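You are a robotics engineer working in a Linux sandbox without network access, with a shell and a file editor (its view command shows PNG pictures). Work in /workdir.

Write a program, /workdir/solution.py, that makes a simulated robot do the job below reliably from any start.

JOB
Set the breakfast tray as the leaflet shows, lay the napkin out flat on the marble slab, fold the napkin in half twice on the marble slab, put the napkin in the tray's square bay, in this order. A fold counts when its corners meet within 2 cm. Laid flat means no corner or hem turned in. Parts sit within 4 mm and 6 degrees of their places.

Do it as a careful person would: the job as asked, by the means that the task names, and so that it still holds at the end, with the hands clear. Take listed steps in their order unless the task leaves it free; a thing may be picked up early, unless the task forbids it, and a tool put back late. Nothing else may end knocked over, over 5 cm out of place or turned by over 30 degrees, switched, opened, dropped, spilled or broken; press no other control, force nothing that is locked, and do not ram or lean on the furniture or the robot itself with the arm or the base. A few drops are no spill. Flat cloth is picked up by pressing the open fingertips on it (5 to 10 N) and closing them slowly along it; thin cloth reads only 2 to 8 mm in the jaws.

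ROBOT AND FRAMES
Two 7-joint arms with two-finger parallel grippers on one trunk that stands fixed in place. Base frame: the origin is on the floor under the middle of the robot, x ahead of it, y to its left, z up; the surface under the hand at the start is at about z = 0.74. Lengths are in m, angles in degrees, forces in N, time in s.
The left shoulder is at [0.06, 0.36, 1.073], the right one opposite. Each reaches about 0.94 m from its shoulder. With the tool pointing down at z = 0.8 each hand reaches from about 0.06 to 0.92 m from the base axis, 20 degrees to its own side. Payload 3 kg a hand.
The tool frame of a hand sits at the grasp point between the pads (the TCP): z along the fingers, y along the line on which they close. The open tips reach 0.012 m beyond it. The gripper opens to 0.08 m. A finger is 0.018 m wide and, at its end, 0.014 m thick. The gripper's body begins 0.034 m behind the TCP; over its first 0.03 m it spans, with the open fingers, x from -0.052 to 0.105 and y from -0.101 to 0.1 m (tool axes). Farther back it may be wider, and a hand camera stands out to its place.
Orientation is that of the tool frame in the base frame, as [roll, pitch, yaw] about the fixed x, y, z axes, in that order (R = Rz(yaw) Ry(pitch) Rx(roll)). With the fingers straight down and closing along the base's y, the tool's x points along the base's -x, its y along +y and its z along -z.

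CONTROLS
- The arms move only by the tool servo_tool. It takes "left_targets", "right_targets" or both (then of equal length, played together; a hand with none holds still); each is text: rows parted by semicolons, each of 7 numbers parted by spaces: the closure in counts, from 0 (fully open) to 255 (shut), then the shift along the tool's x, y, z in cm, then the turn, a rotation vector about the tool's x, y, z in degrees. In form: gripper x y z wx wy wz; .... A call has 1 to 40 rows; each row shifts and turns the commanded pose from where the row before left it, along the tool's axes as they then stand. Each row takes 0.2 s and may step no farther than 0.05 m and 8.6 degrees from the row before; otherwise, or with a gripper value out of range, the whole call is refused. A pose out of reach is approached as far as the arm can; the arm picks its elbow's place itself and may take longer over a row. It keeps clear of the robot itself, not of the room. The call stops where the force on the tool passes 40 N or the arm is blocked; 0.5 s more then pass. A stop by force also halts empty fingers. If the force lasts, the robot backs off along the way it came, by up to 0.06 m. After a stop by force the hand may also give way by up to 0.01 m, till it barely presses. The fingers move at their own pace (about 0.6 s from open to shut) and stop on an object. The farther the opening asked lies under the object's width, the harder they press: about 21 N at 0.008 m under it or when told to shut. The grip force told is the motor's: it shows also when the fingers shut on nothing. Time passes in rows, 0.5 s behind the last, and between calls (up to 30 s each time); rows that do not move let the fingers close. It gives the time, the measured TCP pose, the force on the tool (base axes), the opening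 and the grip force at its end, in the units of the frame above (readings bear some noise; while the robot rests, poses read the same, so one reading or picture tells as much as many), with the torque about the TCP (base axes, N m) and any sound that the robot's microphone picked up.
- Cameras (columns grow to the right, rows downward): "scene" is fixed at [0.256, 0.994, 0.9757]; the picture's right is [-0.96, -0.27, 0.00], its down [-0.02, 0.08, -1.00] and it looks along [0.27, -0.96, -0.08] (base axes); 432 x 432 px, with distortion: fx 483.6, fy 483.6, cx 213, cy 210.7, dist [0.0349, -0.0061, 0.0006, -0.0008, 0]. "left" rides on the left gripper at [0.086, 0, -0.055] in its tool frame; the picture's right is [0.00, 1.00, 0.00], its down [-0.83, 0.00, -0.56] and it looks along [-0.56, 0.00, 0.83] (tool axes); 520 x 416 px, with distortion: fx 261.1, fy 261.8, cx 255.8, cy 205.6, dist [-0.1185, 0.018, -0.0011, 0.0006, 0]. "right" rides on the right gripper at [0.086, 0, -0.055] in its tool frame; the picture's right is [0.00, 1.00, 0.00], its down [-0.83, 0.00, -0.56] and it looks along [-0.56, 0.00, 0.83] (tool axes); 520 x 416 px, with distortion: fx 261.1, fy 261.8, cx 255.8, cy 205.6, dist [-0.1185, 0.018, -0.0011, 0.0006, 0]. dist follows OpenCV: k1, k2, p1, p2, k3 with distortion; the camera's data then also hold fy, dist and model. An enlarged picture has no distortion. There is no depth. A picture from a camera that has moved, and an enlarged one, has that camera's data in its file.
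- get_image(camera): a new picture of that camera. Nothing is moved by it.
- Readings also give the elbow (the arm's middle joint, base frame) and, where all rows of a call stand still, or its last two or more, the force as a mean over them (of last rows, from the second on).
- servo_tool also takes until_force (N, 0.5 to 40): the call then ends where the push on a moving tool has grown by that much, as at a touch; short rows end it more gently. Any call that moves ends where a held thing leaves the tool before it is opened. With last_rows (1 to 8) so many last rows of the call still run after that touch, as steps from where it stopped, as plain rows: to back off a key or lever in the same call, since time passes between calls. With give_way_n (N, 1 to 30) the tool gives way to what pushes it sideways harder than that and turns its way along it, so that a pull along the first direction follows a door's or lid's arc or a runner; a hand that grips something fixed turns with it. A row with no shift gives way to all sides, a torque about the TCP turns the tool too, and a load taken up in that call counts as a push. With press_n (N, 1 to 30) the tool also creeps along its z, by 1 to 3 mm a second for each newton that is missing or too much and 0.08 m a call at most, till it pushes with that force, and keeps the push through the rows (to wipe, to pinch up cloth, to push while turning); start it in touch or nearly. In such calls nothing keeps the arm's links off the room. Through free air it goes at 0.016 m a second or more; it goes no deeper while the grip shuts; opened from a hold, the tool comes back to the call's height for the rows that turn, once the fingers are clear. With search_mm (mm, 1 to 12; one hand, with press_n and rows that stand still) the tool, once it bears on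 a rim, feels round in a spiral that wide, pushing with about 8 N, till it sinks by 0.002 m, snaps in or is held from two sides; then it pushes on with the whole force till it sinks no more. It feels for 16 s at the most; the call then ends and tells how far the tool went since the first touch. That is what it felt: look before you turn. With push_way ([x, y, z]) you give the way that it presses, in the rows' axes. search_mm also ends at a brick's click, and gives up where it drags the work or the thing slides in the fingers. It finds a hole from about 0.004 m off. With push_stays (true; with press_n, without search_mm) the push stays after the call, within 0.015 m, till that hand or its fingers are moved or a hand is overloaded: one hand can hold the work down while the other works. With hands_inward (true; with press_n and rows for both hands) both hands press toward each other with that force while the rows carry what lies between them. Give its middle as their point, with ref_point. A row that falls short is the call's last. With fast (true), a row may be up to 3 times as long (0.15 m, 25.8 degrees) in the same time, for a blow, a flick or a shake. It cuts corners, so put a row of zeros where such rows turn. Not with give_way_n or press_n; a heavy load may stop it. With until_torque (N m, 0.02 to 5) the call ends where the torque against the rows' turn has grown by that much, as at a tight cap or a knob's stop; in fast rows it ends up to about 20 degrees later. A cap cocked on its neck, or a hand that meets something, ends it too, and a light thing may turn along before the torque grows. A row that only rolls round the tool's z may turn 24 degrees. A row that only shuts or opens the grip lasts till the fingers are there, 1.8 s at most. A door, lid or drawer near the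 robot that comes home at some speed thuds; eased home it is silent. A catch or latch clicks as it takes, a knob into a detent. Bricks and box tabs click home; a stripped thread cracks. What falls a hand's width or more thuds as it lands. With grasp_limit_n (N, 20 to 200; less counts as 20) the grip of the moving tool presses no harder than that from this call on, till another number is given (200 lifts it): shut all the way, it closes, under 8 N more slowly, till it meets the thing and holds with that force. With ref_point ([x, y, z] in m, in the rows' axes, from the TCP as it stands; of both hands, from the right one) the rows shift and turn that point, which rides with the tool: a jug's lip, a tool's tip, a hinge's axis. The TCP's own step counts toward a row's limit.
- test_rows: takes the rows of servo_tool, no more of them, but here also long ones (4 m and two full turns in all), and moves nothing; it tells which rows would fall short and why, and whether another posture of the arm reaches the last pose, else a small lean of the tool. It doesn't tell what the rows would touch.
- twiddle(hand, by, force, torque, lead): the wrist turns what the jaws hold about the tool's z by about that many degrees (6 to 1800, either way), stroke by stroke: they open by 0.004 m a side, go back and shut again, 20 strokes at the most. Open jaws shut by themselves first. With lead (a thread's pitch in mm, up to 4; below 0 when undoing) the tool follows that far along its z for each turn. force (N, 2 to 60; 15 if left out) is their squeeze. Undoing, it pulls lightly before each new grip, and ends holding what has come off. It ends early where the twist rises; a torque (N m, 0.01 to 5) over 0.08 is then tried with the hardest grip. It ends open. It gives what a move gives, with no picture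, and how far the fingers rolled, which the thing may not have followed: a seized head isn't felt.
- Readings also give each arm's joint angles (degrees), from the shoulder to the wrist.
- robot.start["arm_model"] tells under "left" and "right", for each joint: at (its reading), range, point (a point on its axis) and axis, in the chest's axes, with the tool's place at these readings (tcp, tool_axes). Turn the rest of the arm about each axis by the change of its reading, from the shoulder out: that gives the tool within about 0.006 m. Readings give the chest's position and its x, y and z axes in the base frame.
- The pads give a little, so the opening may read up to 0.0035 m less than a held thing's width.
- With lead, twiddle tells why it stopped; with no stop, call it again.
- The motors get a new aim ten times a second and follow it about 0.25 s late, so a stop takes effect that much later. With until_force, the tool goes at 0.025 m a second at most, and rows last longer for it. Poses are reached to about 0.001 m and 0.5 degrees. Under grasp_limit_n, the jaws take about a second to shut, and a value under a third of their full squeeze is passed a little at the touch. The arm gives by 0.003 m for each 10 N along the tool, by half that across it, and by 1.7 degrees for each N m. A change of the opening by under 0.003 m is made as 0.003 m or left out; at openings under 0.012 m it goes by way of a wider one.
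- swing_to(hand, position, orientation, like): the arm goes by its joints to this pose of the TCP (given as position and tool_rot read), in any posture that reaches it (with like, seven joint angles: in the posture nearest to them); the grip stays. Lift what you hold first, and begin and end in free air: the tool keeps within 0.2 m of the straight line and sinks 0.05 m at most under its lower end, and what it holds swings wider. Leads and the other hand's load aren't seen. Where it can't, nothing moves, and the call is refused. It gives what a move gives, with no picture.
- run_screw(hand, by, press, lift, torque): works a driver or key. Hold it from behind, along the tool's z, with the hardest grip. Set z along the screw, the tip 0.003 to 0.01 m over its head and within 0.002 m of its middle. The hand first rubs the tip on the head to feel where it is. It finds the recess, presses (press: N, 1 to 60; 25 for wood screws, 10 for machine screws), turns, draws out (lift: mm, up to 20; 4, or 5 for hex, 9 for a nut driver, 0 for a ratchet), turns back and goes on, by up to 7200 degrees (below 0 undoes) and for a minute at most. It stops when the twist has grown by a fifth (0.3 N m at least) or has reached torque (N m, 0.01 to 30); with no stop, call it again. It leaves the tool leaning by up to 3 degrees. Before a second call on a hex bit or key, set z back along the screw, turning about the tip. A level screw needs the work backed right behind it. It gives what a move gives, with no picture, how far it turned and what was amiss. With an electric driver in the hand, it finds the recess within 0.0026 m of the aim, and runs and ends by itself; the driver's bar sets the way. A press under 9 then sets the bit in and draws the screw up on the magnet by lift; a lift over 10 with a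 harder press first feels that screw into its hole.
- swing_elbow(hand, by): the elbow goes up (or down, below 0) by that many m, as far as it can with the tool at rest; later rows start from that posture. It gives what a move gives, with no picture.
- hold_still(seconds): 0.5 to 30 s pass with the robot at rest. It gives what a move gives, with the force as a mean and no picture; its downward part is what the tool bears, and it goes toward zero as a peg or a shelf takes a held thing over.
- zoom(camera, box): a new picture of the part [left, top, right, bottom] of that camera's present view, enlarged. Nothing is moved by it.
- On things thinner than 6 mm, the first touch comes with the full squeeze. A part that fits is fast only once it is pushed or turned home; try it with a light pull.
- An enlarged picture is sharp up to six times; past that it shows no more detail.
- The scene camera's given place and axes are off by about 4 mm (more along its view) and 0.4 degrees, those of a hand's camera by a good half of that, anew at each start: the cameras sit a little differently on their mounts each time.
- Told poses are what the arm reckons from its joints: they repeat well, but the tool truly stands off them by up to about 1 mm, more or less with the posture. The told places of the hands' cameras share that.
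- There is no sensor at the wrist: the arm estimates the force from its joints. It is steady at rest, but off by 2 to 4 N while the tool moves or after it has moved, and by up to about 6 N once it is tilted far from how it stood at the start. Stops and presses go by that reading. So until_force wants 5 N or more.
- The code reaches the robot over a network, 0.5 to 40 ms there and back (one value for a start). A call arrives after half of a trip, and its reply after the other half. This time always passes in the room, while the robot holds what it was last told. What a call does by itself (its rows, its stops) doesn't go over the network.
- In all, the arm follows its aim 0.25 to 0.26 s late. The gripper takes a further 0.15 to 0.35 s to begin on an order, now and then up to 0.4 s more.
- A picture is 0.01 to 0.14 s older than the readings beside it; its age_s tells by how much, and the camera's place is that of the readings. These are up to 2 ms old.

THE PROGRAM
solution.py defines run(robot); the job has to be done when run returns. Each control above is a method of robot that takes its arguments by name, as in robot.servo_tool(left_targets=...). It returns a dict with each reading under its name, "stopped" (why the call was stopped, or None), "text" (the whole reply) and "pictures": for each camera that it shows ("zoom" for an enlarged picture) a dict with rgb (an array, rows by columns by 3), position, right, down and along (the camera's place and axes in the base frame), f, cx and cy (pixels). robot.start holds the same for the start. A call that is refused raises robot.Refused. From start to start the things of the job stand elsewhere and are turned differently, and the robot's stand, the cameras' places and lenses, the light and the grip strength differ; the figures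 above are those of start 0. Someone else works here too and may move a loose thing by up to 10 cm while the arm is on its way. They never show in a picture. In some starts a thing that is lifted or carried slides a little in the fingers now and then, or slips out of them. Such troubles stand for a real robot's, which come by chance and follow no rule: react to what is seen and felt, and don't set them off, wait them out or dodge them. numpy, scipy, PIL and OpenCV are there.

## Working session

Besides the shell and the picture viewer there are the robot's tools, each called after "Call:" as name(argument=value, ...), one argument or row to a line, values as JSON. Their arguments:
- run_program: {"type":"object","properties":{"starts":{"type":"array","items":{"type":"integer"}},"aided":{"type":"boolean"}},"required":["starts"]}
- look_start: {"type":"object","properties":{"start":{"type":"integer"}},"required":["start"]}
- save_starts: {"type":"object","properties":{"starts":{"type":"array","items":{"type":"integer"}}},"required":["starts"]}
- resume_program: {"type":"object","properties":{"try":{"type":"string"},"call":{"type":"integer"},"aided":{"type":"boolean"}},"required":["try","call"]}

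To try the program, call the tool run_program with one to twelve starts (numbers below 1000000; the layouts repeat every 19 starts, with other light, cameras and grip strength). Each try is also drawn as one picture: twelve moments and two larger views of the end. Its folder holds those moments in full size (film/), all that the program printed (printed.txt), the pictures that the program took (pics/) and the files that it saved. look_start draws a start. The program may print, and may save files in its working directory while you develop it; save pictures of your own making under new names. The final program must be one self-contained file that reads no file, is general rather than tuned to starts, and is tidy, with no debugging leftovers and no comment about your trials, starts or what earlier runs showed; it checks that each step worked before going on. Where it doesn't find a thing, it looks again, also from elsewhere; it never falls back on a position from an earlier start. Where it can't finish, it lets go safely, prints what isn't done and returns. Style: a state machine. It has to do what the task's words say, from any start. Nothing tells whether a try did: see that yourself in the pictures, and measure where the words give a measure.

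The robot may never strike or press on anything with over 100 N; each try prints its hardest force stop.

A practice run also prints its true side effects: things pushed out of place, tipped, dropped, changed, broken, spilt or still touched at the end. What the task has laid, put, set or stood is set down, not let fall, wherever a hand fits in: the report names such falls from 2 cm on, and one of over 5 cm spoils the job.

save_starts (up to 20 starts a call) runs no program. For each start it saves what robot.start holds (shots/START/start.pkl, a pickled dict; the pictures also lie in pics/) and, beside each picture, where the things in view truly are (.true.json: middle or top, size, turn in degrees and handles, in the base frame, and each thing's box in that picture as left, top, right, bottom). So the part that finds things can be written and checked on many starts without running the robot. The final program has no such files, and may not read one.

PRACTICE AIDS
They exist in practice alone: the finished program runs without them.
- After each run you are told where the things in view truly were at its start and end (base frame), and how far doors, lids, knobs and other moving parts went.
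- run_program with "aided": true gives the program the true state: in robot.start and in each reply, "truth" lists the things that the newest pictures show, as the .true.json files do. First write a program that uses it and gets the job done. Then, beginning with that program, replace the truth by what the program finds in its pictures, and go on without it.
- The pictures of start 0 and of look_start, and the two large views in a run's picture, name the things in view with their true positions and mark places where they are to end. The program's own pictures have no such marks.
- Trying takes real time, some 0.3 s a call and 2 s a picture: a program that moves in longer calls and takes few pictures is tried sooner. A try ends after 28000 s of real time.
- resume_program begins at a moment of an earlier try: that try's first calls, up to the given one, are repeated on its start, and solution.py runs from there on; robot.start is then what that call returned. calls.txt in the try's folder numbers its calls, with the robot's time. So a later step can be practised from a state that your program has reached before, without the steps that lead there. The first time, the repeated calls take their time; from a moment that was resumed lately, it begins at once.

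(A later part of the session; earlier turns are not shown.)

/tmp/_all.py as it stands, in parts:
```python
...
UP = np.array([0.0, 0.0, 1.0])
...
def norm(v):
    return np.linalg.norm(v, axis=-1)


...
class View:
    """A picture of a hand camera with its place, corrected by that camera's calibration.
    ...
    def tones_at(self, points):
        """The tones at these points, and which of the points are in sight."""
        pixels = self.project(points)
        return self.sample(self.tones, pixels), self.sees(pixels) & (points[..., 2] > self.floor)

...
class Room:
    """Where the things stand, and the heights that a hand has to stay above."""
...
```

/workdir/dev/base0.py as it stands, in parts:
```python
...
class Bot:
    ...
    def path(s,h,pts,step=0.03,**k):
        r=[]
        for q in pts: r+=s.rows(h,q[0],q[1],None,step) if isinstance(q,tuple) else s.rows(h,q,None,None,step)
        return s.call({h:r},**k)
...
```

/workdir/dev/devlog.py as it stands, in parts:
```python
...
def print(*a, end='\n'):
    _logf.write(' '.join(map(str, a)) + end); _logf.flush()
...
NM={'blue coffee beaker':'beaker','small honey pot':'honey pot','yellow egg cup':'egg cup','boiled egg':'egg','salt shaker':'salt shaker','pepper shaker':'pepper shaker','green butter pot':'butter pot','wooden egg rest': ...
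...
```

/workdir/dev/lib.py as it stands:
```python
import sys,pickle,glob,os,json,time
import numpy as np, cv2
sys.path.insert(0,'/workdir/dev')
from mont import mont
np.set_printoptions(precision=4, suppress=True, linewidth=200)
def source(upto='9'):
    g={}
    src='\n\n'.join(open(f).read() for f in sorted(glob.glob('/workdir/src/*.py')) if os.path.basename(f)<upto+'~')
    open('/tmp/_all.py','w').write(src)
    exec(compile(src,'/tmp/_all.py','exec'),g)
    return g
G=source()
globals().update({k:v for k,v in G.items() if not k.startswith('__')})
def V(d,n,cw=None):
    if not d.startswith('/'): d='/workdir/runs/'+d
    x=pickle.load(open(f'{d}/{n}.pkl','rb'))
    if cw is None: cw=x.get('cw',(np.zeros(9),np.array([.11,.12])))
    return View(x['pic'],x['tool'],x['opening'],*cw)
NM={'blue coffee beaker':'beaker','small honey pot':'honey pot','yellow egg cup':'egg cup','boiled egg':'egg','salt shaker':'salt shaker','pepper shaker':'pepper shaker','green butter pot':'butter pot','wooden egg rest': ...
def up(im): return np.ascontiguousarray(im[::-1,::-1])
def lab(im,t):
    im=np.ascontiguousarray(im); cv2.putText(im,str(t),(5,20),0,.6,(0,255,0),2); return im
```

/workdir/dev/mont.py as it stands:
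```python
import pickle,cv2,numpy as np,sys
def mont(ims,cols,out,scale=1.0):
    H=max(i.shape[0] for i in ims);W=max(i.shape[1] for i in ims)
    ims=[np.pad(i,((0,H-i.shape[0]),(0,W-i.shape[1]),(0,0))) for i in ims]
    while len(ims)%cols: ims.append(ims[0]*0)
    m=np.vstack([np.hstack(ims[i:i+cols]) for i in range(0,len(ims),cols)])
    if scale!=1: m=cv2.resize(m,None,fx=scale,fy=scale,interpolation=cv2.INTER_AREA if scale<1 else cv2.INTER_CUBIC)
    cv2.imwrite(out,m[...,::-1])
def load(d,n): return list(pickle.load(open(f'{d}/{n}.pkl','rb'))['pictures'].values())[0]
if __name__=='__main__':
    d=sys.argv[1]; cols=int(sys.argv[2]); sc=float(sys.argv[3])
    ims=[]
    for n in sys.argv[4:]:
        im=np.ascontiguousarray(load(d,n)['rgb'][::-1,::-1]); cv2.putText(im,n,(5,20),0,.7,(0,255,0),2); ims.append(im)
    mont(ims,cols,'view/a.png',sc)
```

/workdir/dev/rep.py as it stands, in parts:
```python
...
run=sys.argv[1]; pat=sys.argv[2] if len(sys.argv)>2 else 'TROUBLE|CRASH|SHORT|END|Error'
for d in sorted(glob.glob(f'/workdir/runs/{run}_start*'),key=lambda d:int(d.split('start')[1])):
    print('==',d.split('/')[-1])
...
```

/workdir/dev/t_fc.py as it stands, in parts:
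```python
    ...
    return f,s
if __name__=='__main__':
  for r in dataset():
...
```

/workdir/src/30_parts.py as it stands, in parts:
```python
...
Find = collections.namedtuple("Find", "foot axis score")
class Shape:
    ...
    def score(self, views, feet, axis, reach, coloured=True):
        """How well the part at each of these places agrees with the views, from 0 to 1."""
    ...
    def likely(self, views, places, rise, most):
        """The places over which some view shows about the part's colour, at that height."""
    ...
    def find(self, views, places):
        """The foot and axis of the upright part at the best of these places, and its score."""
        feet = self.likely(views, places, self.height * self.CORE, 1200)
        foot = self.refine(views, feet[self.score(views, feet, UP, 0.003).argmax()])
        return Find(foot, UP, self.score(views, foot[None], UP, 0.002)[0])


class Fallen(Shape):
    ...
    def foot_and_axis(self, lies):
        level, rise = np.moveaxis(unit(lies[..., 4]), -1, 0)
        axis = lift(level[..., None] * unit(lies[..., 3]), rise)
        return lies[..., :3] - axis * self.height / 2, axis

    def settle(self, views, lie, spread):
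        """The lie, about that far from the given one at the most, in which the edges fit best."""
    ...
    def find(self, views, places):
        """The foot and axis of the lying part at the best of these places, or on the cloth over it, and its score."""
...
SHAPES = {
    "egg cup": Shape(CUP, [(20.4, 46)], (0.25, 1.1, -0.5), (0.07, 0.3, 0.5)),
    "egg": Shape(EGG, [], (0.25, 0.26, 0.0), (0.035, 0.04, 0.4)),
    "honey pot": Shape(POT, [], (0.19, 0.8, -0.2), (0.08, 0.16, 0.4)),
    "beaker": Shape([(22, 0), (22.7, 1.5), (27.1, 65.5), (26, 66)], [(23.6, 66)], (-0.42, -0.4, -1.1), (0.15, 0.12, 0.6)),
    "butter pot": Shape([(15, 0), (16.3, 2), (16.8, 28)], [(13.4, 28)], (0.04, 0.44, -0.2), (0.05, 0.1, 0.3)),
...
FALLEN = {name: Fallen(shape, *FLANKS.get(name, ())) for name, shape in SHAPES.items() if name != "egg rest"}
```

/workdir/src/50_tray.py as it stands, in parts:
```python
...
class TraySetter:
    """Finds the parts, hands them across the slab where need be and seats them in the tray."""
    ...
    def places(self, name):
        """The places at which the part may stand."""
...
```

```bash
cd /workdir && for s in 195 196 197 ; do echo "#### $s"; grep -E "TOPPLED|TRUTH|ORDER|fallen|lying|righting|Trouble|CRASH|Gave|^== RIGHT|topple|HARD" runs/055_start$s/log.txt | sed -E "s/'size': \[[^]]*\], //; s/, 'foot_top_z.*//; s/array//g; s/np.float64//g" | cut -c1-200 | head -48; done
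```

```text
#### 195
topple pepper shaker the pepper shaker is not where it was
TOPPLED egg [0.6053 0.1279] -72.19293689375525
  TRUTH {'name': 'boiled egg', 'centre': [0.61, 0.11, 0.76], 'yaw': -160.0, 'tilt': 101
TOPPLED beaker [0.5161 0.1134] -111.34313414272096
  TRUTH {'name': 'blue coffee beaker', 'centre': [0.517, 0.1, 0.765], 'yaw': -20.0, 'tilt': 86
ORDER ('egg cup', 'egg', 'beaker') 106.8
  fallen 105 egg [0.6038 0.1363 0.7612] [ 0.2559 -0.9652 -0.0541] 0.36
  fallen 105 beaker [0.5271 0.1314 0.7608] [-0.3064 -0.9466  0.1005] 0.43
== RIGHT_PART 194.2
  lying (([0.6034, 0.1351, 0.7635]), ([ 0.2729, -0.9492, -0.157 ]), (0.771)) (([0.6174, 0.0853, 0.7546]), ([-0.2582,  0.9524,  0.1623]), (0.746))
  TRUTH {'name': 'boiled egg', 'centre': [0.611, 0.11, 0.76], 'yaw': -160.0, 'tilt': 102
  righting left False [  0.6105   0.1104   0.7644 -73.9601  -0.       0.    ] [   0.6744    0.2008    0.7661 -164.5596   -2.4047    8.7063]
  TRUTH {'name': 'boiled egg', 'centre': [0.674, 0.2, 0.76], 'yaw': 105.0, 'tilt': 87
== RIGHT_PART 233.5
  lying (([0.7004, 0.207 , 0.7591]), ([-0.9608, -0.2759,  0.029 ]), (0.705)) (([0.6502, 0.1928, 0.7602]), ([ 0.9596,  0.2811, -0.0109]), (0.682))
  TRUTH {'name': 'boiled egg', 'centre': [0.674, 0.2, 0.76], 'yaw': 105.0, 'tilt': 87
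  righting left False [   0.6754    0.1998    0.7648 -163.9792   -0.        0.    ] [   0.6735    0.2006    0.7662 -164.5596    0.4425   -1.602 ]
  TRUTH {'name': 'boiled egg', 'centre': [0.673, 0.2, 0.76], 'yaw': 105.0, 'tilt': 87
== RIGHT_PART 272.5
  lying (([0.6997, 0.2071, 0.759 ]), ([-0.9648, -0.2607,  0.0343]), (0.702)) (([0.6494, 0.1928, 0.7607]), ([ 0.9572,  0.2882, -0.0254]), (0.681))
  TRUTH {'name': 'boiled egg', 'centre': [0.673, 0.2, 0.76], 'yaw': 105.0, 'tilt': 87
  righting left False [   0.6746    0.2003    0.7649 -164.8798   -0.        0.    ] [   0.6734    0.2006    0.7662 -164.5596    0.5232   -1.8941]
  TRUTH {'name': 'boiled egg', 'centre': [0.673, 0.201, 0.76], 'yaw': 105.0, 'tilt': 87
== RIGHT_PART 310.7
  lying (([0.6989, 0.2078, 0.759 ]), ([-0.9646, -0.2619,  0.0321]), (0.701)) (([0.6487, 0.1937, 0.7607]), ([ 0.9586,  0.2835, -0.0252]), (0.679))
  TRUTH {'name': 'boiled egg', 'centre': [0.673, 0.201, 0.76], 'yaw': 105.0, 'tilt': 87
  righting left False [   0.6739    0.201     0.7648 -164.8081   -0.        0.    ] [   0.6734    0.2006    0.7662 -164.5596    0.4894   -1.7717]
  TRUTH {'name': 'boiled egg', 'centre': [0.673, 0.201, 0.76], 'yaw': 105.0, 'tilt': 87
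== RIGHT_PART 349.1
  lying (([0.6991, 0.2084, 0.7591]), ([-0.958 , -0.2849,  0.0315]), (0.704)) (([0.649 , 0.1937, 0.7607]), ([ 0.959 ,  0.2823, -0.0241]), (0.681))
  TRUTH {'name': 'boiled egg', 'centre': [0.673, 0.201, 0.76], 'yaw': 105.0, 'tilt': 87
  righting left False [   0.6742    0.201     0.7649 -163.4405   -0.        0.    ] [   0.6734    0.2006    0.7662 -164.5596    0.4808   -1.7408]
  TRUTH {'name': 'boiled egg', 'centre': [0.673, 0.201, 0.76], 'yaw': 104.0, 'tilt': 87
== RIGHT_PART 387.2
  lying (([0.6993, 0.2078, 0.7589]), ([-0.9654, -0.2581,  0.037 ]), (0.704)) (([0.6491, 0.1937, 0.7605]), ([ 0.9573,  0.2884, -0.017 ]), (0.679))
  TRUTH {'name': 'boiled egg', 'centre': [0.673, 0.201, 0.76], 'yaw': 104.0, 'tilt': 87
  righting left False [   0.6742    0.2011    0.7648 -165.033    -0.        0.    ] [   0.6734    0.2006    0.7662 -164.5596    0.5648   -2.0448]
  TRUTH {'name': 'boiled egg', 'centre': [0.673, 0.202, 0.76], 'yaw': 104.0, 'tilt': 87
== RIGHT_PART 425.5
  lying (([0.6991, 0.2087, 0.7592]), ([-0.9627, -0.269 ,  0.0274]), (0.706)) (([0.6487, 0.1951, 0.7607]), ([ 0.9646,  0.2629, -0.0197]), (0.684))
  TRUTH {'name': 'boiled egg', 'centre': [0.673, 0.202, 0.76], 'yaw': 104.0, 'tilt': 87
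  righting left False [   0.6741    0.2017    0.765  -164.3863   -0.        0.    ] [   0.6735    0.2006    0.7662 -164.5596    0.4187   -1.5159]
  TRUTH {'name': 'boiled egg', 'centre': [0.673, 0.2, 0.76], 'yaw': 104.0, 'tilt': 87
== RIGHT_PART 463.7
  lying (([0.6989, 0.2066, 0.7592]), ([-0.9687, -0.2466,  0.0299]), (0.704)) (([0.6482, 0.1937, 0.7605]), ([ 0.9672,  0.2536, -0.015 ]), (0.681))
  TRUTH {'name': 'boiled egg', 'centre': [0.673, 0.2, 0.76], 'yaw': 104.0, 'tilt': 87
  righting left False [   0.6737    0.2002    0.765  -165.7176   -0.        0.    ] [   0.6735    0.2006    0.7662 -164.5596    0.4562   -1.6517]
  TRUTH {'name': 'boiled egg', 'centre': [0.673, 0.2, 0.76], 'yaw': 105.0, 'tilt': 87
#### 196
TOPPLED butter pot [0.5992 0.1582] 50.20234132677507
  TRUTH {'name': 'green butter pot', 'centre': [0.587, 0.13, 0.754], 'yaw': -55.0, 'tilt': 0
TOPPLED pepper shaker [ 0.5639 -0.0147] -48.89200629602087
  TRUTH {'name': 'pepper shaker', 'centre': [0.568, -0.016, 0.755], 'yaw': 23.0, 'tilt': 92
TOPPLED egg [0.5337 0.2217] -26.451396272440647
  TRUTH {'name': 'boiled egg', 'centre': [0.533, 0.251, 0.76], 'yaw': 69.0, 'tilt': 102
ORDER ('egg cup', 'egg', 'butter pot', 'pepper shaker') 130.1
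  fallen 106 egg [0.5091 0.2585 0.7575] [ 0.9462 -0.3193  0.0532] 0.22
  fallen 106 pepper shaker [0.5533 0.0071 0.7504] [ 0.5111 -0.8497  0.1297] 0.13
== RIGHT_PART 228.1
  lying (([0.5094, 0.2581, 0.756 ]), ([ 0.9481, -0.2919,  0.1259]), (0.705)) (([0.5589, 0.243 , 0.7633]), ([-0.9472,  0.2856, -0.1456]), (0.735))
  TRUTH {'name': 'boiled egg', 'centre': [0.533, 0.251, 0.76], 'yaw': 69.0, 'tilt': 102
  righting left False [   0.5342    0.2504    0.7645 -196.7803   -0.        0.    ] [   0.5509    0.2475    0.7661 -162.9533   -2.4551    8.0068]
  TRUTH {'name': 'boiled egg', 'centre': [0.547, 0.247, 0.76], 'yaw': 103.0, 'tilt': 102
== RIGHT_PART 275.6
  lying (([0.5723, 0.2551, 0.7638]), ([-0.9434, -0.2925, -0.1562]), (0.731)) (([0.5233, 0.2389, 0.7555]), ([0.9328, 0.3252, 0.1552]), (0.702))
  TRUTH {'name': 'boiled egg', 'centre': [0.547, 0.247, 0.76], 'yaw': 103.0, 'tilt': 102
  righting left False [   0.5478    0.2475    0.7647 -162.7752   -0.        0.    ] [   0.551     0.2475    0.7661 -162.9533   -2.6348    8.5931]
  TRUTH {'name': 'boiled egg', 'centre': [0.552, 0.247, 0.76], 'yaw': 107.0, 'tilt': 87
== RIGHT_PART 312.0
  lying (([0.5773, 0.2554, 0.759 ]), ([-0.9538, -0.2994,  0.0258]), (0.732)) (([0.5276, 0.2394, 0.7601]), ([ 0.9501,  0.312 , -0.0092]), (0.702))
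  TRUTH {'name': 'boiled egg', 'centre': [0.552, 0.247, 0.76], 'yaw': 107.0, 'tilt': 87
  righting left True [   0.5486    0.2464    0.7626 -162.5723   16.4726  -52.4753] [   0.553     0.2472    0.7702 -180.       -0.       33.5241]
  TRUTH {'name': 'boiled egg', 'centre': [0.551, 0.246, 0.767], 'yaw': 105.0, 'tilt': 0
Trouble while seating a part: the pepper shaker is nowhere to be seen.
Trouble while seating a part: no hand can get at the pepper shaker.
Trouble while seating a part: no hand can get at the pepper shaker.
Trouble while seating a part: no hand can get at the pepper shaker.
  fallen 126 pepper shaker [0.5552 0.0079 0.7496] [ 0.41   -0.904   0.1209] 0.13
Trouble while seating a part: the pepper shaker is nowhere to be seen.
Trouble while seating a part: no hand can get at the pepper shaker.
Trouble while seating a part: no hand can get at the pepper shaker.
  fallen 127 pepper shaker [0.5546 0.0076 0.7502] [ 0.4212 -0.9014  0.1002] 0.14
Trouble while seating a part: the pepper shaker is nowhere to be seen.
Trouble while seating a part: no hand can get at the pepper shaker.
Trouble while seating a part: no hand can get at the pepper shaker.
Trouble while seating a part: no hand can get at the pepper shaker.
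  fallen 128 pepper shaker [0.5548 0.0075 0.7502] [ 0.4223 -0.9005  0.1036] 0.14
#### 197
TOPPLED pepper shaker [0.6268 0.0855] -37.95906718573224
  TRUTH {'name': 'pepper shaker', 'centre': [0.623, 0.089, 0.755], 'yaw': 52.0, 'tilt': 90
TOPPLED egg [0.4831 0.0454] -40.98931444160998
  TRUTH {'name': 'boiled egg', 'centre': [0.492, 0.032, 0.76], 'yaw': 81.0, 'tilt': 102
TOPPLED beaker [0.4641 0.193 ] 43.497508636000816
  TRUTH {'name': 'blue coffee beaker', 'centre': [0.451, 0.183, 0.765], 'yaw': 127.0, 'tilt': 86
ORDER ('egg cup', 'egg', 'beaker', 'pepper shaker') 120.2
  fallen 106 egg [0.4738 0.0518 0.7632] [ 0.66   -0.7417 -0.1192] 0.35
  fallen 106 beaker [0.4742 0.2057 0.7631] [-0.7341 -0.6772  0.0492] 0.49
  fallen 106 pepper shaker [0.6458 0.0723 0.7544] [-0.7895  0.6138  0.0058] 0.38
== RIGHT_PART 212.6
  lying (([0.4729, 0.0505, 0.764 ]), ([ 0.7068, -0.69  , -0.1563]), (0.761)) (([0.5095, 0.0141, 0.7556]), ([-0.6942,  0.7022,  0.1583]), (0.734))
  TRUTH {'name': 'boiled egg', 'centre': [0.492, 0.032, 0.76], 'yaw': 81.0, 'tilt': 102
  righting left False [  0.4913   0.0325   0.7649 -44.3109  -0.       0.    ] [   0.705     0.2819    0.7661 -156.9367   -3.5215    8.2708]
  TRUTH {'name': 'boiled egg', 'centre': [0.706, 0.283, 0.76], 'yaw': -79.0, 'tilt': 87
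== RIGHT_PART 259.5
  lying (([0.7308, 0.293 , 0.7598]), ([-0.9255, -0.3782,  0.0198]), (0.694)) (([0.6827, 0.273 , 0.7609]), ([ 0.9199,  0.3917, -0.0175]), (0.672))
  TRUTH {'name': 'boiled egg', 'centre': [0.706, 0.283, 0.76], 'yaw': -79.0, 'tilt': 87
  righting left True [   0.703     0.2816    0.7632 -157.7739   20.8044  -50.9134] [  0.7028   0.2792   0.7702  60.      29.3302 -16.9338]
  TRUTH {'name': 'boiled egg', 'centre': [0.706, 0.283, 0.767], 'yaw': 74.0, 'tilt': 0
== RIGHT_PART 363.8
  lying (([0.4738, 0.2048, 0.7615]), ([-0.7332, -0.6725,  0.1006]), (0.723)) (([0.4224, 0.1604, 0.7722]), ([ 0.763 ,  0.611 , -0.2111]), (0.649))
  TRUTH {'name': 'blue coffee beaker', 'centre': [0.451, 0.183, 0.765], 'yaw': 127.0, 'tilt': 86
  righting left True [   0.4341    0.1684    0.7694 -137.4754   37.1748  -40.5343] [   0.4664    0.1204    0.7944 -210.       14.6127   25.3099]
  TRUTH {'name': 'blue coffee beaker', 'centre': [0.465, 0.121, 0.773], 'yaw': 5.0, 'tilt': 0
Trouble while seating a part: the right hand was stopped on its way (stopped in row 24 (right hand): the held thing left the tool; the commanded pose is now the measured one).
  fallen 128 pepper shaker [0.6459 0.0722 0.7544] [-0.7873  0.6165  0.0074] 0.38
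== RIGHT_PART 526.2
  lying (([0.6462, 0.0725, 0.7548]), ([-0.7865,  0.6176,  0.0028]), (0.687)) (([0.6024, 0.1073, 0.7529]), ([ 0.7794, -0.624 ,  0.0562]), (0.66))
  TRUTH {'name': 'pepper shaker', 'centre': [0.623, 0.089, 0.755], 'yaw': 52.0, 'tilt': 90
  righting left True [  0.6115   0.0997   0.7594 -38.1415 -15.4401 -19.6622] [  0.4682   0.1239   0.7841  30.     -32.4198  56.1527]
  TRUTH {'name': 'pepper shaker', 'centre': [0.465, 0.119, 0.769], 'yaw': 119.0, 'tilt': 0
```

```bash
cd /workdir && for s in 198 199 200 201 ; do echo "#### $s"; grep -E "TOPPLED|TRUTH|ORDER|fallen|lying|righting|Trouble|CRASH|Gave|^== RIGHT|topple|HARD" runs/055_start$s/log.txt | sed -E "s/'size': \[[^]]*\], //; s/, 'foot_top_z.*//; s/array//g; s/np.float64//g" | cut -c1-200 | head -30; done
```

```text
#### 198
TOPPLED butter pot [0.5675 0.1006] -61.35078305214157
  TRUTH {'name': 'green butter pot', 'centre': [0.573, 0.062, 0.755], 'yaw': -171.0, 'tilt': 1
TOPPLED pepper shaker [0.6611 0.1325] 34.31198630987751
  TRUTH {'name': 'pepper shaker', 'centre': [0.668, 0.138, 0.755], 'yaw': 125.0, 'tilt': 90
TOPPLED egg [0.5081 0.1879] -22.289259533706982
  TRUTH {'name': 'boiled egg', 'centre': [0.656, 0.01, 0.761], 'yaw': 5.0, 'tilt': 100
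ORDER ('egg cup', 'egg', 'butter pot', 'pepper shaker') 128.7
  fallen 106 egg [ 0.4974 -0.4728  0.7631] [ 0.989   0.1482 -0.0011] 0.1
  fallen 106 pepper shaker [0.6906 0.1524 0.7516] [-0.8243 -0.5585  0.093 ] 0.33
Trouble while seating a part: the egg is nowhere to be seen.
  fallen 114 egg [ 0.4548 -0.4194  0.7681] [ 0.7431 -0.6691 -0.0035] 0.17
  fallen 114 pepper shaker [0.6895 0.154  0.7544] [-0.7896 -0.6137 -0.004 ] 0.35
== RIGHT_PART 302.6
  lying (([ 0.4619, -0.4091,  0.771 ]), ([ 0.2798, -0.9598, -0.0218]), (0.407)) (([ 0.4727, -0.4547,  0.77  ]), ([-0.214 ,  0.9768, -0.0088]), (0.419))
  TRUTH {'name': 'boiled egg', 'centre': [0.656, 0.01, 0.761], 'yaw': 5.0, 'tilt': 100
  righting right False [  0.4672  -0.4293   0.7748 102.3571  -0.       0.    ] [  0.4754  -0.1518   0.7662 176.6275   0.0296   0.502 ]
Trouble while standing a fallen part up: the fingers did not close on the egg.
  fallen 117 egg [ 0.4518 -0.4387  0.7694] [ 0.1028  0.9947 -0.0099] 0.07
  fallen 117 pepper shaker [0.6906 0.1521 0.7509] [-0.8282 -0.5484  0.1156] 0.32
Trouble while seating a part: the egg is nowhere to be seen.
  fallen 118 egg [ 0.4467 -0.4142  0.7628] [ 0.7496 -0.66    0.05  ] 0.09
  fallen 118 pepper shaker [0.689  0.1549 0.7537] [-0.7752 -0.6314  0.0191] 0.32
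Trouble while seating a part: the egg is nowhere to be seen.
  fallen 119 egg [ 0.465  -0.405   0.7805] [ 0.718  -0.696   0.0091] 0.1
  fallen 119 pepper shaker [0.6909 0.1523 0.751 ] [-0.8319 -0.544   0.1096] 0.32
Trouble while seating a part: the egg is nowhere to be seen.
  fallen 120 egg [ 0.4971 -0.4511  0.7689] [-0.8356  0.5493  0.0082] 0.16
  fallen 120 pepper shaker [0.6444 0.1205 0.7557] [ 0.8103  0.586  -0.0073] 0.39
== RIGHT_PART 605.5
  lying (([ 0.4766, -0.4591,  0.7642]), ([-0.2932,  0.9557,  0.0246]), (0.395)) (([ 0.4563, -0.4026,  0.7731]), ([ 0.2421, -0.9701,  0.0182]), (0.408))
#### 199
TOPPLED egg [0.4128 0.0666] -42.306261288999536
  TRUTH {'name': 'boiled egg', 'centre': [0.405, 0.076, 0.76], 'yaw': 41.0, 'tilt': 102
TOPPLED beaker [0.4965 0.0087] 50.81574354164624
  TRUTH {'name': 'blue coffee beaker', 'centre': [0.491, 0.026, 0.765], 'yaw': 145.0, 'tilt': 86
TOPPLED salt shaker [ 0.4385 -0.1522] 26.471554313685573
  TRUTH {'name': 'salt shaker', 'centre': [0.438, -0.171, 0.755], 'yaw': 116.0, 'tilt': 90
ORDER ('egg cup', 'egg', 'beaker', 'salt shaker') 132.1
  fallen 106 egg [0.4207 0.0544 0.7607] [-0.6039  0.7943 -0.0658] 0.45
  fallen 106 beaker [ 0.4716 -0.0015  0.7628] [0.5707 0.8194 0.053 ] 0.38
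  fallen 106 salt shaker [ 0.3039 -0.1166  0.7569] [ 0.13    0.9914 -0.0118] 0.01
== RIGHT_PART 220.0
  lying (([0.4216, 0.0552, 0.7637]), ([-0.6248,  0.7682, -0.1395]), (0.777)) (([0.3894, 0.0956, 0.7556]), ([ 0.6037, -0.7805,  0.1624]), (0.752))
  TRUTH {'name': 'boiled egg', 'centre': [0.405, 0.076, 0.76], 'yaw': 41.0, 'tilt': 102
  righting left False [   0.4053    0.0752    0.7651 -230.8746   -0.        0.    ] [   0.5232    0.1989    0.7662 -169.2217   -1.4996    7.8773]
  TRUTH {'name': 'boiled egg', 'centre': [0.517, 0.197, 0.76], 'yaw': 103.0, 'tilt': 102
== RIGHT_PART 268.6
  lying (([0.5428, 0.2018, 0.7638]), ([-0.972 , -0.1899, -0.1386]), (0.71)) (([0.4922, 0.1913, 0.7569]), ([0.969 , 0.2158, 0.1199]), (0.675))
  TRUTH {'name': 'boiled egg', 'centre': [0.517, 0.197, 0.76], 'yaw': 103.0, 'tilt': 102
  righting left False [   0.5175    0.1969    0.7652 -168.9457   -0.        0.    ] [   0.5232    0.1989    0.7662 -169.2217   -1.4896    7.8246]
  TRUTH {'name': 'boiled egg', 'centre': [0.519, 0.198, 0.76], 'yaw': 103.0, 'tilt': 102
== RIGHT_PART 307.6
  lying (([0.5449, 0.2033, 0.7634]), ([-0.9706, -0.2001, -0.1337]), (0.711)) (([0.4944, 0.1925, 0.7562]), ([0.9678, 0.2139, 0.133 ]), (0.68))
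  TRUTH {'name': 'boiled egg', 'centre': [0.519, 0.198, 0.76], 'yaw': 103.0, 'tilt': 102
  righting left False [   0.5196    0.1981    0.7649 -168.3525   -0.        0.    ] [   0.5232    0.1988    0.7662 -169.2217   -1.437     7.5483]
  TRUTH {'name': 'boiled egg', 'centre': [0.519, 0.198, 0.76], 'yaw': 103.0, 'tilt': 102
== RIGHT_PART 344.1
  lying (([0.5451, 0.2021, 0.7634]), ([-0.9733, -0.192 , -0.126 ]), (0.714)) (([0.4943, 0.1917, 0.7565]), ([0.9687, 0.2111, 0.1308]), (0.686))
  TRUTH {'name': 'boiled egg', 'centre': [0.519, 0.198, 0.76], 'yaw': 103.0, 'tilt': 102
  righting left False [   0.5198    0.1971    0.7651 -168.8393   -0.        0.    ] [   0.5232    0.1988    0.7662 -169.2217   -1.3533    7.109 ]
  TRUTH {'name': 'boiled egg', 'centre': [0.52, 0.199, 0.76], 'yaw': 102.0, 'tilt': 102
#### 200
TOPPLED egg cup [0.5317 0.2056] -45.161601118381256
  TRUTH {'name': 'yellow egg cup', 'centre': [0.499, 0.238, 0.763], 'yaw': -125.0, 'tilt': 0
TOPPLED honey pot [0.4646 0.1166] -57.74765479510462
  TRUTH {'name': 'small honey pot', 'centre': [0.466, 0.115, 0.762], 'yaw': 32.0, 'tilt': 90
TOPPLED butter pot [0.5733 0.304 ] -112.98051707429677
  TRUTH {'name': 'green butter pot', 'centre': [0.591, 0.344, 0.754], 'yaw': 117.0, 'tilt': 0
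ORDER ('egg cup', 'honey pot', 'butter pot') 137.5
  fallen 106 honey pot [0.48   0.0927 0.7599] [-0.5205  0.8532  0.0346] 0.45
Trouble while seating a part: the right hand was stopped on its way (stopped in row 7 (right hand): the held thing left the tool; the commanded pose is now the measured one).
  fallen 109 honey pot [0.48   0.0923 0.7599] [-0.5186  0.8544  0.0316] 0.45
== RIGHT_PART 298.3
  lying (([0.4798, 0.0933, 0.7608]), ([-0.5316,  0.8467,  0.0237]), (0.782)) (([0.4521, 0.137 , 0.7613]), ([ 0.538 , -0.8429,  0.0068]), (0.789))
  TRUTH {'name': 'small honey pot', 'centre': [0.466, 0.115, 0.762], 'yaw': 32.0, 'tilt': 90
  righting left True [  0.4732   0.1041   0.7645 -57.4508  46.3611  29.5913] [  0.5418   0.2219   0.7791 -60.     -29.9726 -17.3047]
  TRUTH {'name': 'small honey pot', 'centre': [0.544, 0.22, 0.766], 'yaw': 105.0, 'tilt': 0
#### 201
  fallen 100 pepper shaker [0.911  0.2759 0.7769] [-0.1175 -0.9931 -0.0008] 0.1
TOPPLED beaker [ 0.489  -0.0272] 25.09121653697838
  TRUTH {'name': 'blue coffee beaker', 'centre': [0.474, -0.035, 0.765], 'yaw': -63.0, 'tilt': 86
topple salt shaker the salt shaker is not where it was
TOPPLED egg cup [0.5708 0.1438] -36.38075982765788
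  TRUTH {'name': 'yellow egg cup', 'centre': [0.613, 0.113, 0.763], 'yaw': 29.0, 'tilt': 0
ORDER ('egg cup', 'beaker') 155.8
  fallen 106 beaker [ 0.5023 -0.0206  0.762 ] [-0.8921 -0.451   0.0294] 0.27
== RIGHT_PART 237.9
  lying (([ 0.5036, -0.0216,  0.7629]), ([-0.8962, -0.4373,  0.0746]), (0.723)) (([ 0.4425, -0.0521,  0.773 ]), ([ 0.862 ,  0.4537, -0.2259]), (0.612))
  TRUTH {'name': 'blue coffee beaker', 'centre': [0.474, -0.035, 0.765], 'yaw': -63.0, 'tilt': 86
  righting right True [  0.4569  -0.0444   0.7712  26.0076  10.9623 -22.4684] [  0.375    0.0284   0.7924  30.     -30.361   52.5868]
  TRUTH {'name': 'blue coffee beaker', 'centre': [0.371, 0.026, 0.773], 'yaw': -40.0, 'tilt': 0
```

```bash
cd /workdir && cat dev/clib.py dev/see.py | head -70; ls runs/055_start196 | head -60 | tr '\n' ' '
```

```text
import sys; sys.path.insert(0,'/workdir/dev')
from lib import *
def P(f,white=(.11,.12)):
    pic=json.load(open(f+'.json')); pic['rgb']=cv2.imread(f+'.png')[...,::-1]
    return View(pic,pose((0,0),3,0),.08,np.zeros(9),np.array(white))
def plan(v,c,half=.27,res=.0012,corners=(),pts=(),z=.742,txt=''):
    g=make_grid(np.array(c[:2])-half,np.array(c[:2])+half,res)[::-1,::-1]
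    im=np.ascontiguousarray(v.sample(v.rgb,v.project(lift(g,z))))
    px=lambda p:(int(round((g[0,0,1]-p[1])/res)),int(round((g[0,0,0]-p[0])/res)))
    for k in corners:
        a,b,d=to_world(k.frame,[[.05,0],[0,0],[0,.05]])
        col=(0,255,0) if k.score>.7 else (0,128,255)
        cv2.line(im,px(a),px(b),col,1);cv2.line(im,px(b),px(d),col,1); cv2.putText(im,'%d%d %.2f'%(*k.kind,k.score),px(b),0,.45,col,1)
    for p in pts: cv2.circle(im,px(p),3,(255,255,0),1)
    return lab(im,txt)
import sys; sys.path.insert(0,'/workdir/dev')
from clib import *
import re
# usage: see.py cols scale run[:glob,glob] ...   (zoomed views are drawn as plans)
cols=int(sys.argv[1]); sc=float(sys.argv[2]); ims=[]
for a in sys.argv[3:]:
    d,_,g=a.partition(':'); 
    for d in sorted(glob.glob('/workdir/runs/'+d+('*' if d.endswith('_') else ''))):
        fs=[f for gg in (g or '[sv][0-9][0-9]*_*').split(',') for f in glob.glob(f'{d}/{gg}')]
        for f in sorted(set(fs),key=lambda f:int(re.match(r'\d+',os.path.basename(f)[1:])[0])):
            n=os.path.basename(f)[:-4]
            if f.endswith('png'): im=cv2.imread(f)[...,::-1]
            else:
                v=V(d,n); cf=f'{d}/c{n[1:].split("_")[0]}.pkl'; cs=[Corner(*c) for c in pickle.load(open(cf,'rb'))] if os.path.exists(cf) else []
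                im=v.rgb.copy()
                for k in cs:
                    p=np.round(v.project(lift(to_world(k.frame,[[.05,0],[0,0],[0,.05]]),CLOTH))).astype(np.int32)
                    cv2.polylines(im,[p],False,(0,255,0) if k.score>.7 else (0,128,255),1)
                im=up(im)
            im=cv2.resize(im,(int(520*sc),int(416*sc)),interpolation=cv2.INTER_AREA)
            ims.append(lab(im,d.split('start')[-1]+' '+n))
mont(ims,cols,'/workdir/view/a.png')
calls.txt done110_egg cup.pkl done121_egg.pkl done125_butter pot.pkl down101_butter pot.pkl down103_pepper shaker.pkl down105_egg.pkl down108_egg cup.pkl down119_egg.pkl down123_butter pot.pkl film film.png flank112_egg.pkl flank114_egg.pkl flank116_egg.pkl held117_egg.pkl hover100_butter pot.pkl hover102_pepper shaker.pkl hover104_egg.pkl hover107_egg cup.pkl hover118_egg.pkl hover122_butter pot.pkl log.txt ly111_egg_0.pkl ly111_egg_1.pkl ly111_egg_2.pkl ly111_egg_3.pkl ly113_egg_0.pkl ly113_egg_1.pkl ly113_egg_2.pkl ly113_egg_3.pkl ly115_egg_0.pkl ly115_egg_1.pkl ly115_egg_2.pkl ly115_egg_3.pkl pics printed.txt seat109_egg cup.pkl seat120_egg.pkl seat124_butter pot.pkl solution.py sv106_0.pkl sv106_1.pkl sv106_2.pkl sv106_3.pkl sv106_4.pkl sv106_5.pkl sv106_6.pkl sv106_7.pkl sv106_8.pkl sv106_9.pkl sv126_0.pkl sv126_1.pkl sv126_2.pkl sv126_3.pkl sv126_4.pkl sv126_5.pkl sv126_6.pkl sv126_7.pkl sv126_8.pkl 
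```

```bash
cd /workdir && cat dev/lib.py | head -40; cat > dev/t_ly.py <<'EOF'
import sys; sys.path.insert(0,'/workdir/dev')
from clib import *
ims=[]
for d,n in [('055_start196','sv106_6'),('055_start196','sv106_7'),('055_start198','sv106_6'),('055_start198','sv106_7'),('055_start199','sv106_6'),('055_start199','sv106_7'),('055_start192','sv106_0'),('055_start192','sv106_6'),('055_start192','sv106_1')]:
    v=V('/workdir/runs/'+d,n); ims.append(lab(v.rgb.copy(),d[-3:]+n))
mont(ims,3,'/workdir/view/a.png')
EOF
python3 dev/t_ly.py
```

```text
import sys,pickle,glob,os,json,time
import numpy as np, cv2
sys.path.insert(0,'/workdir/dev')
from mont import mont
np.set_printoptions(precision=4, suppress=True, linewidth=200)
def source(upto='9'):
    g={}
    src='\n\n'.join(open(f).read() for f in sorted(glob.glob('/workdir/src/*.py')) if os.path.basename(f)<upto+'~')
    open('/tmp/_all.py','w').write(src)
    exec(compile(src,'/tmp/_all.py','exec'),g)
    return g
G=source()
globals().update({k:v for k,v in G.items() if not k.startswith('__')})
def V(d,n,cw=None):
    if not d.startswith('/'): d='/workdir/runs/'+d
    x=pickle.load(open(f'{d}/{n}.pkl','rb'))
    if cw is None: cw=x.get('cw',(np.zeros(9),np.array([.11,.12])))
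    return View(x['pic'],x['tool'],x['opening'],*cw)
NM={'blue coffee beaker':'beaker','small honey pot':'honey pot','yellow egg cup':'egg cup','boiled egg':'egg','salt shaker':'salt shaker','pepper shaker':'pepper shaker','green butter pot':'butter pot','wooden egg rest':'egg rest'}
def up(im): return np.ascontiguousarray(im[::-1,::-1])
def lab(im,t):
    im=np.ascontiguousarray(im); cv2.putText(im,str(t),(5,20),0,.6,(0,255,0),2); return im
```

View /workdir/view/a.png

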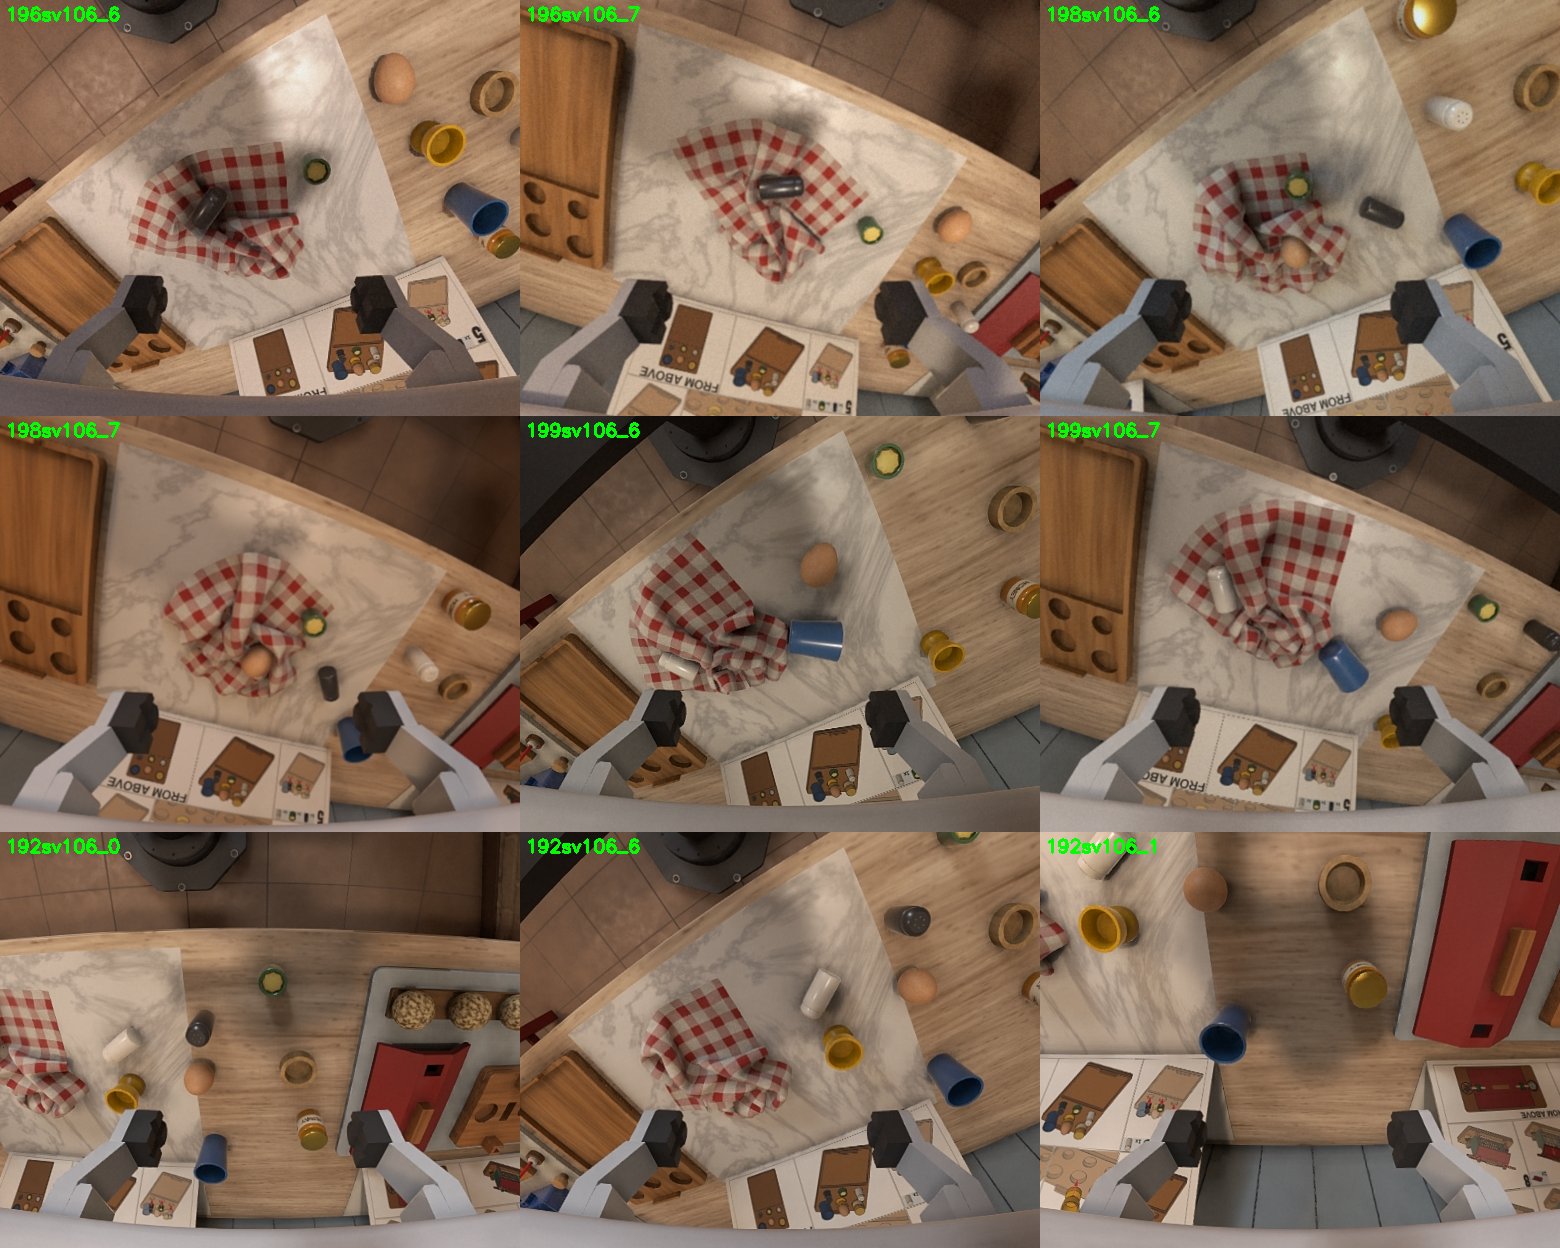

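```bash
cd /workdir && cat > dev/t_fall.py <<'EOF'
import sys; sys.path.insert(0,'/workdir/dev')
from clib import *
import re, ast
from multiprocessing import Pool
def cases(run='055'):
    out=[]
    for d in sorted(glob.glob(f'/workdir/runs/{run}_start*')):
        L=open(d+'/log.txt').read().split('\n'); tr={}; first=None
        nums=lambda s:[float(x) for x in re.findall(r'-?\d+\.?\d*(?:e-?\d+)?',s)]
        for i,l in enumerate(L):
            if l.startswith('slab'): n=nums(l); slab,tray,leaf=np.array(n[0:3]),np.array(n[4:7]),np.array(n[8:11])
            if l.startswith('TOPPLED'):
                t=ast.literal_eval(L[i+1].strip()[6:]); tr[NM[t['name']]]=t
            if l.startswith('ORDER'): after=i
        for l in L[after:]:
            if l.startswith('  fallen'): first=l.split()[1]; break
        for n,t in tr.items():
            if t['tilt']>45 and first: out.append((d,first,n,t,slab,tray,leaf))
    return out
def setup(c):
    d,k,n,t,slab,tray,leaf=c
    views=[V(d,os.path.basename(f)[:-4]) for f in sorted(glob.glob(f'{d}/sv{k}_*.pkl'))]
    class C: pass
    cell=C(); cell.room=Room(); cell.arms=None; cell.room.slab,cell.room.tray,cell.room.leaflet=slab,tray,leaf
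    return views,TraySetter(cell).places(n)
def one(c):
    d,k,n,t=c[:4]; views,places=setup(c); T=np.array(t['centre']); t0=time.time()
    f=FALLEN[n].find(views,places); dt=time.time()-t0; mid=f.foot+f.axis*SHAPES[n].height/2
    g=FALLEN[n].find(views,places[norm(places[:,:2]-T[:2])>.06]); gm=g.foot+g.axis*SHAPES[n].height/2
    h=FALLEN[n].find(views,places[norm(places[:,:2]-T[:2])<.01]); hm=h.foot+h.axis*SHAPES[n].height/2
    return '%s %-14s err %4.0f score %.2f | at truth %.2f (%2.0f) | false %.2f %s  %.1fs'%(d[-3:],n,norm(mid-T)*1000,f.score,h.score,norm(hm-T)*1000,g.score,np.round(gm[:2]-c[4][:2],2),dt)
if __name__=='__main__':
    with Pool(8) as p:
        for r in p.map(one,sorted(cases(),key=lambda c:c[2])): print(r)
EOF
nproc; OMP_NUM_THREADS=1 python3 dev/t_fall.py
```

```text
2
190 beaker         err    1 score 0.41 | at truth 0.41 ( 1) | false 0.04 [ 0.36 -0.46]  9.7s
195 beaker         err    1 score 0.43 | at truth 0.43 ( 1) | false 0.04 [-0.15  0.1 ]  9.5s
197 beaker         err    1 score 0.49 | at truth 0.49 ( 1) | false 0.05 [ 0.36 -0.45]  9.6s
199 beaker         err    1 score 0.38 | at truth 0.38 ( 1) | false -0.00 [-0.01  0.14]  6.5s
201 beaker         err    2 score 0.27 | at truth 0.27 ( 2) | false 0.02 [0.37 0.37]  9.6s
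191 butter pot     err    2 score 0.26 | at truth 0.26 ( 2) | false 0.07 [0.38 0.13]  10.5s
190 egg            err    4 score 0.42 | at truth 0.42 ( 4) | false 0.04 [-0.19 -0.39]  8.6s
195 egg            err    1 score 0.36 | at truth 0.36 ( 1) | false 0.15 [-0.17 -0.43]  9.1s
196 egg            err    2 score 0.22 | at truth 0.22 ( 2) | false 0.06 [-0.19 -0.33]  7.2s
197 egg            err    2 score 0.34 | at truth 0.34 ( 2) | false 0.08 [-0.18 -0.41]  8.3s
198 egg            err  469 score 0.10 | at truth 0.04 (22) | false 0.10 [-0.17 -0.41]  7.2s
199 egg            err    2 score 0.42 | at truth 0.42 ( 2) | false 0.15 [-0.17 -0.41]  9.8s
191 honey pot      err    1 score 0.48 | at truth 0.48 ( 1) | false 0.16 [-0.04  0.38]  5.8s
193 honey pot      err    1 score 0.42 | at truth 0.42 ( 1) | false 0.13 [-0.07 -0.02]  5.5s
200 honey pot      err    1 score 0.45 | at truth 0.45 ( 1) | false 0.10 [ 0.15 -0.43]  8.7s
190 pepper shaker  err    1 score 0.42 | at truth 0.42 ( 1) | false 0.12 [0.37 0.12]  7.1s
196 pepper shaker  err    1 score 0.12 | at truth 0.12 ( 1) | false -0.00 [0.1  0.33]  6.1s
197 pepper shaker  err    1 score 0.38 | at truth 0.38 ( 1) | false 0.10 [0.03 0.08]  5.7s
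198 pepper shaker  err    1 score 0.40 | at truth 0.40 ( 1) | false 0.07 [0.19 0.09]  6.0s
192 salt shaker    err  373 score 0.23 | at truth 0.27 ( 1) | false 0.23 [0.07 0.47]  5.8s
199 salt shaker    err  155 score 0.01 | at truth 0.24 ( 2) | false 0.01 [-0.18 -0.02]  5.8s
```

```bash
cd /workdir && cat > dev/t_fall2.py <<'EOF'
import sys; sys.path.insert(0,'/workdir/dev')
from t_fall import *
MODE=sys.argv[1]
def contrast(self, points, normals, reach, sharp=False):
    weights = np.float32([2.5, 2.0, 1.0])
    (inner, seen), (outer, seen_too) = (self.tones_at(points + s * reach * normals) for s in (-1, 1))
    step = norm((inner - outer) * weights)
    noise=0
    if sharp:
        o=norm((self.tones_at(points + 3 * reach * normals)[0] - outer) * weights)
        i=norm((self.tones_at(points - 3 * reach * normals)[0] - inner) * weights)
        noise={'in':i,'min':np.minimum(i,o),'none':0,'half':i/2}[MODE]
    return (step - noise) / (step + noise + 0.15), seen & seen_too
View.contrast=contrast
def find(self, views, places):
    places=places[::3]
    places = np.concatenate([places, places[::2] + 0.016 * UP])
    middles = self.likely(views, places, self.radius, 1200) + UP * self.radius
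    lies = np.array([[*middle, heading, 0] for middle in middles for heading in range(0, 180, 20)])
    sc=self.score(views, *self.foot_and_axis(lies), 0.003)
    finds=[]
    for _ in range(2):
        lie=lies[sc.argmax()]; sc[norm(lies[:,:2]-lie[:2])<.04]=-1
        foot, axis = self.foot_and_axis(self.settle(views, lie, 0.003))
        finds.append(Find(foot, axis, self.score(views, foot[None], axis, 0.002)[0]))
    return finds
def one(c):
    d,k,n,t=c[:4]; views,places=setup(c); T=np.array(t['centre']); t0=time.time()
    fs=find(FALLEN[n],views,places); dt=time.time()-t0
    return '%s %-14s '%(d[-3:],n)+' | '.join('err %4.0f score %.2f %s'%(norm(f.foot+f.axis*SHAPES[n].height/2-T)*1000,f.score,np.round(f.foot[:2]-c[4][:2],2)) for f in fs)+' %.1fs'%dt
if __name__=='__main__':
    with Pool(2) as p:
        for r in p.map(one,sorted([c for c in cases() if c[2]!='beaker'],key=lambda c:c[2])): print(r)
EOF
for m in min none; do echo $m; OMP_NUM_THREADS=1 python3 dev/t_fall2.py $m; done
```

```text
min
191 butter pot     err    2 score 0.30 [-0.08  0.02] | err  412 score 0.12 [0.14 0.36] 3.6s
190 egg            err    4 score 0.51 [0.02 0.09] | err  581 score 0.18 [-0.06 -0.48] 2.5s
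195 egg            err    2 score 0.45 [-0.03  0.15] | err  628 score 0.13 [-0.17 -0.45] 2.6s
196 egg            err    1 score 0.36 [-0.08  0.26] | err  710 score 0.28 [-0.12 -0.45] 2.5s
197 egg            err    2 score 0.47 [-0.08  0.07] | err  538 score 0.19 [-0.18 -0.44] 2.4s
198 egg            err  468 score 0.17 [ 0.06 -0.47] | err  492 score 0.17 [-0.12 -0.45] 2.5s
199 egg            err    1 score 0.55 [-0.07  0.12] | err  589 score 0.16 [-0.13 -0.45] 2.4s
191 honey pot      err    1 score 0.52 [-0.14  0.16] | err  631 score 0.37 [-0.17 -0.45] 2.6s
193 honey pot      err    2 score 0.50 [-0.    0.17] | err  226 score 0.24 [-0.09 -0.04] 2.5s
200 honey pot      err    1 score 0.49 [-0.11  0.05] | err  540 score 0.22 [-0.1  -0.46] 2.5s
190 pepper shaker  err    3 score 0.50 [-0.14  0.1 ] | err  360 score 0.15 [-0.17  0.46] 2.5s
196 pepper shaker  err    1 score 0.25 [-0.06 -0.03] | err  490 score 0.21 [-0.17  0.48] 2.5s
197 pepper shaker  err    1 score 0.47 [0.05 0.13] | err  383 score 0.18 [-0.14  0.5 ] 2.6s
198 pepper shaker  err    1 score 0.51 [0.   0.13] | err  365 score 0.17 [0.37 0.22] 2.6s
192 salt shaker    err  374 score 0.27 [0.04 0.47] | err    4 score 0.30 [-0.06  0.11] 2.5s
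199 salt shaker    err    2 score 0.35 [-0.08 -0.12] | err  140 score 0.32 [-0.19 -0.1 ] 2.5s
none
191 butter pot     err    2 score 0.59 [-0.08  0.02] | err  412 score 0.20 [0.14 0.36] 3.6s
190 egg            err    4 score 0.77 [0.02 0.09] | err  579 score 0.56 [-0.15 -0.46] 2.5s
195 egg            err    2 score 0.75 [-0.03  0.15] | err  632 score 0.53 [-0.11 -0.46] 2.7s
196 egg            err    1 score 0.60 [-0.08  0.26] | err  710 score 0.56 [-0.12 -0.46] 2.5s
197 egg            err    2 score 0.75 [-0.08  0.07] | err  550 score 0.25 [-0.12 -0.46] 2.4s
198 egg            err  503 score 0.23 [-0.11 -0.46] | err  494 score 0.37 [-0.05 -0.47] 2.4s
199 egg            err    1 score 0.78 [-0.07  0.12] | err  604 score 0.40 [-0.15 -0.47] 2.4s
191 honey pot      err    1 score 0.77 [-0.14  0.16] | err  644 score 0.53 [-0.15 -0.46] 2.4s
193 honey pot      err    2 score 0.75 [-0.    0.17] | err  216 score 0.57 [-0.06 -0.04] 2.3s
200 honey pot      err    1 score 0.74 [-0.11  0.05] | err   50 score 0.54 [-0.08  0.01] 2.4s
190 pepper shaker  err    3 score 0.76 [-0.14  0.1 ] | err   33 score 0.43 [-0.13  0.07] 2.4s
196 pepper shaker  err    1 score 0.65 [-0.06 -0.03] | err  364 score 0.14 [0.11 0.3 ] 2.6s
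197 pepper shaker  err    1 score 0.74 [0.05 0.13] | err   71 score 0.36 [0.   0.07] 2.5s
198 pepper shaker  err    1 score 0.74 [0.   0.13] | err  126 score 0.06 [0.11 0.22] 2.4s
192 salt shaker    err    4 score 0.52 [-0.06  0.11] | err  269 score 0.47 [0.19 0.03] 2.5s
199 salt shaker    err    3 score 0.70 [-0.08 -0.12] | err  503 score 0.48 [0.36 0.13] 2.2s
```

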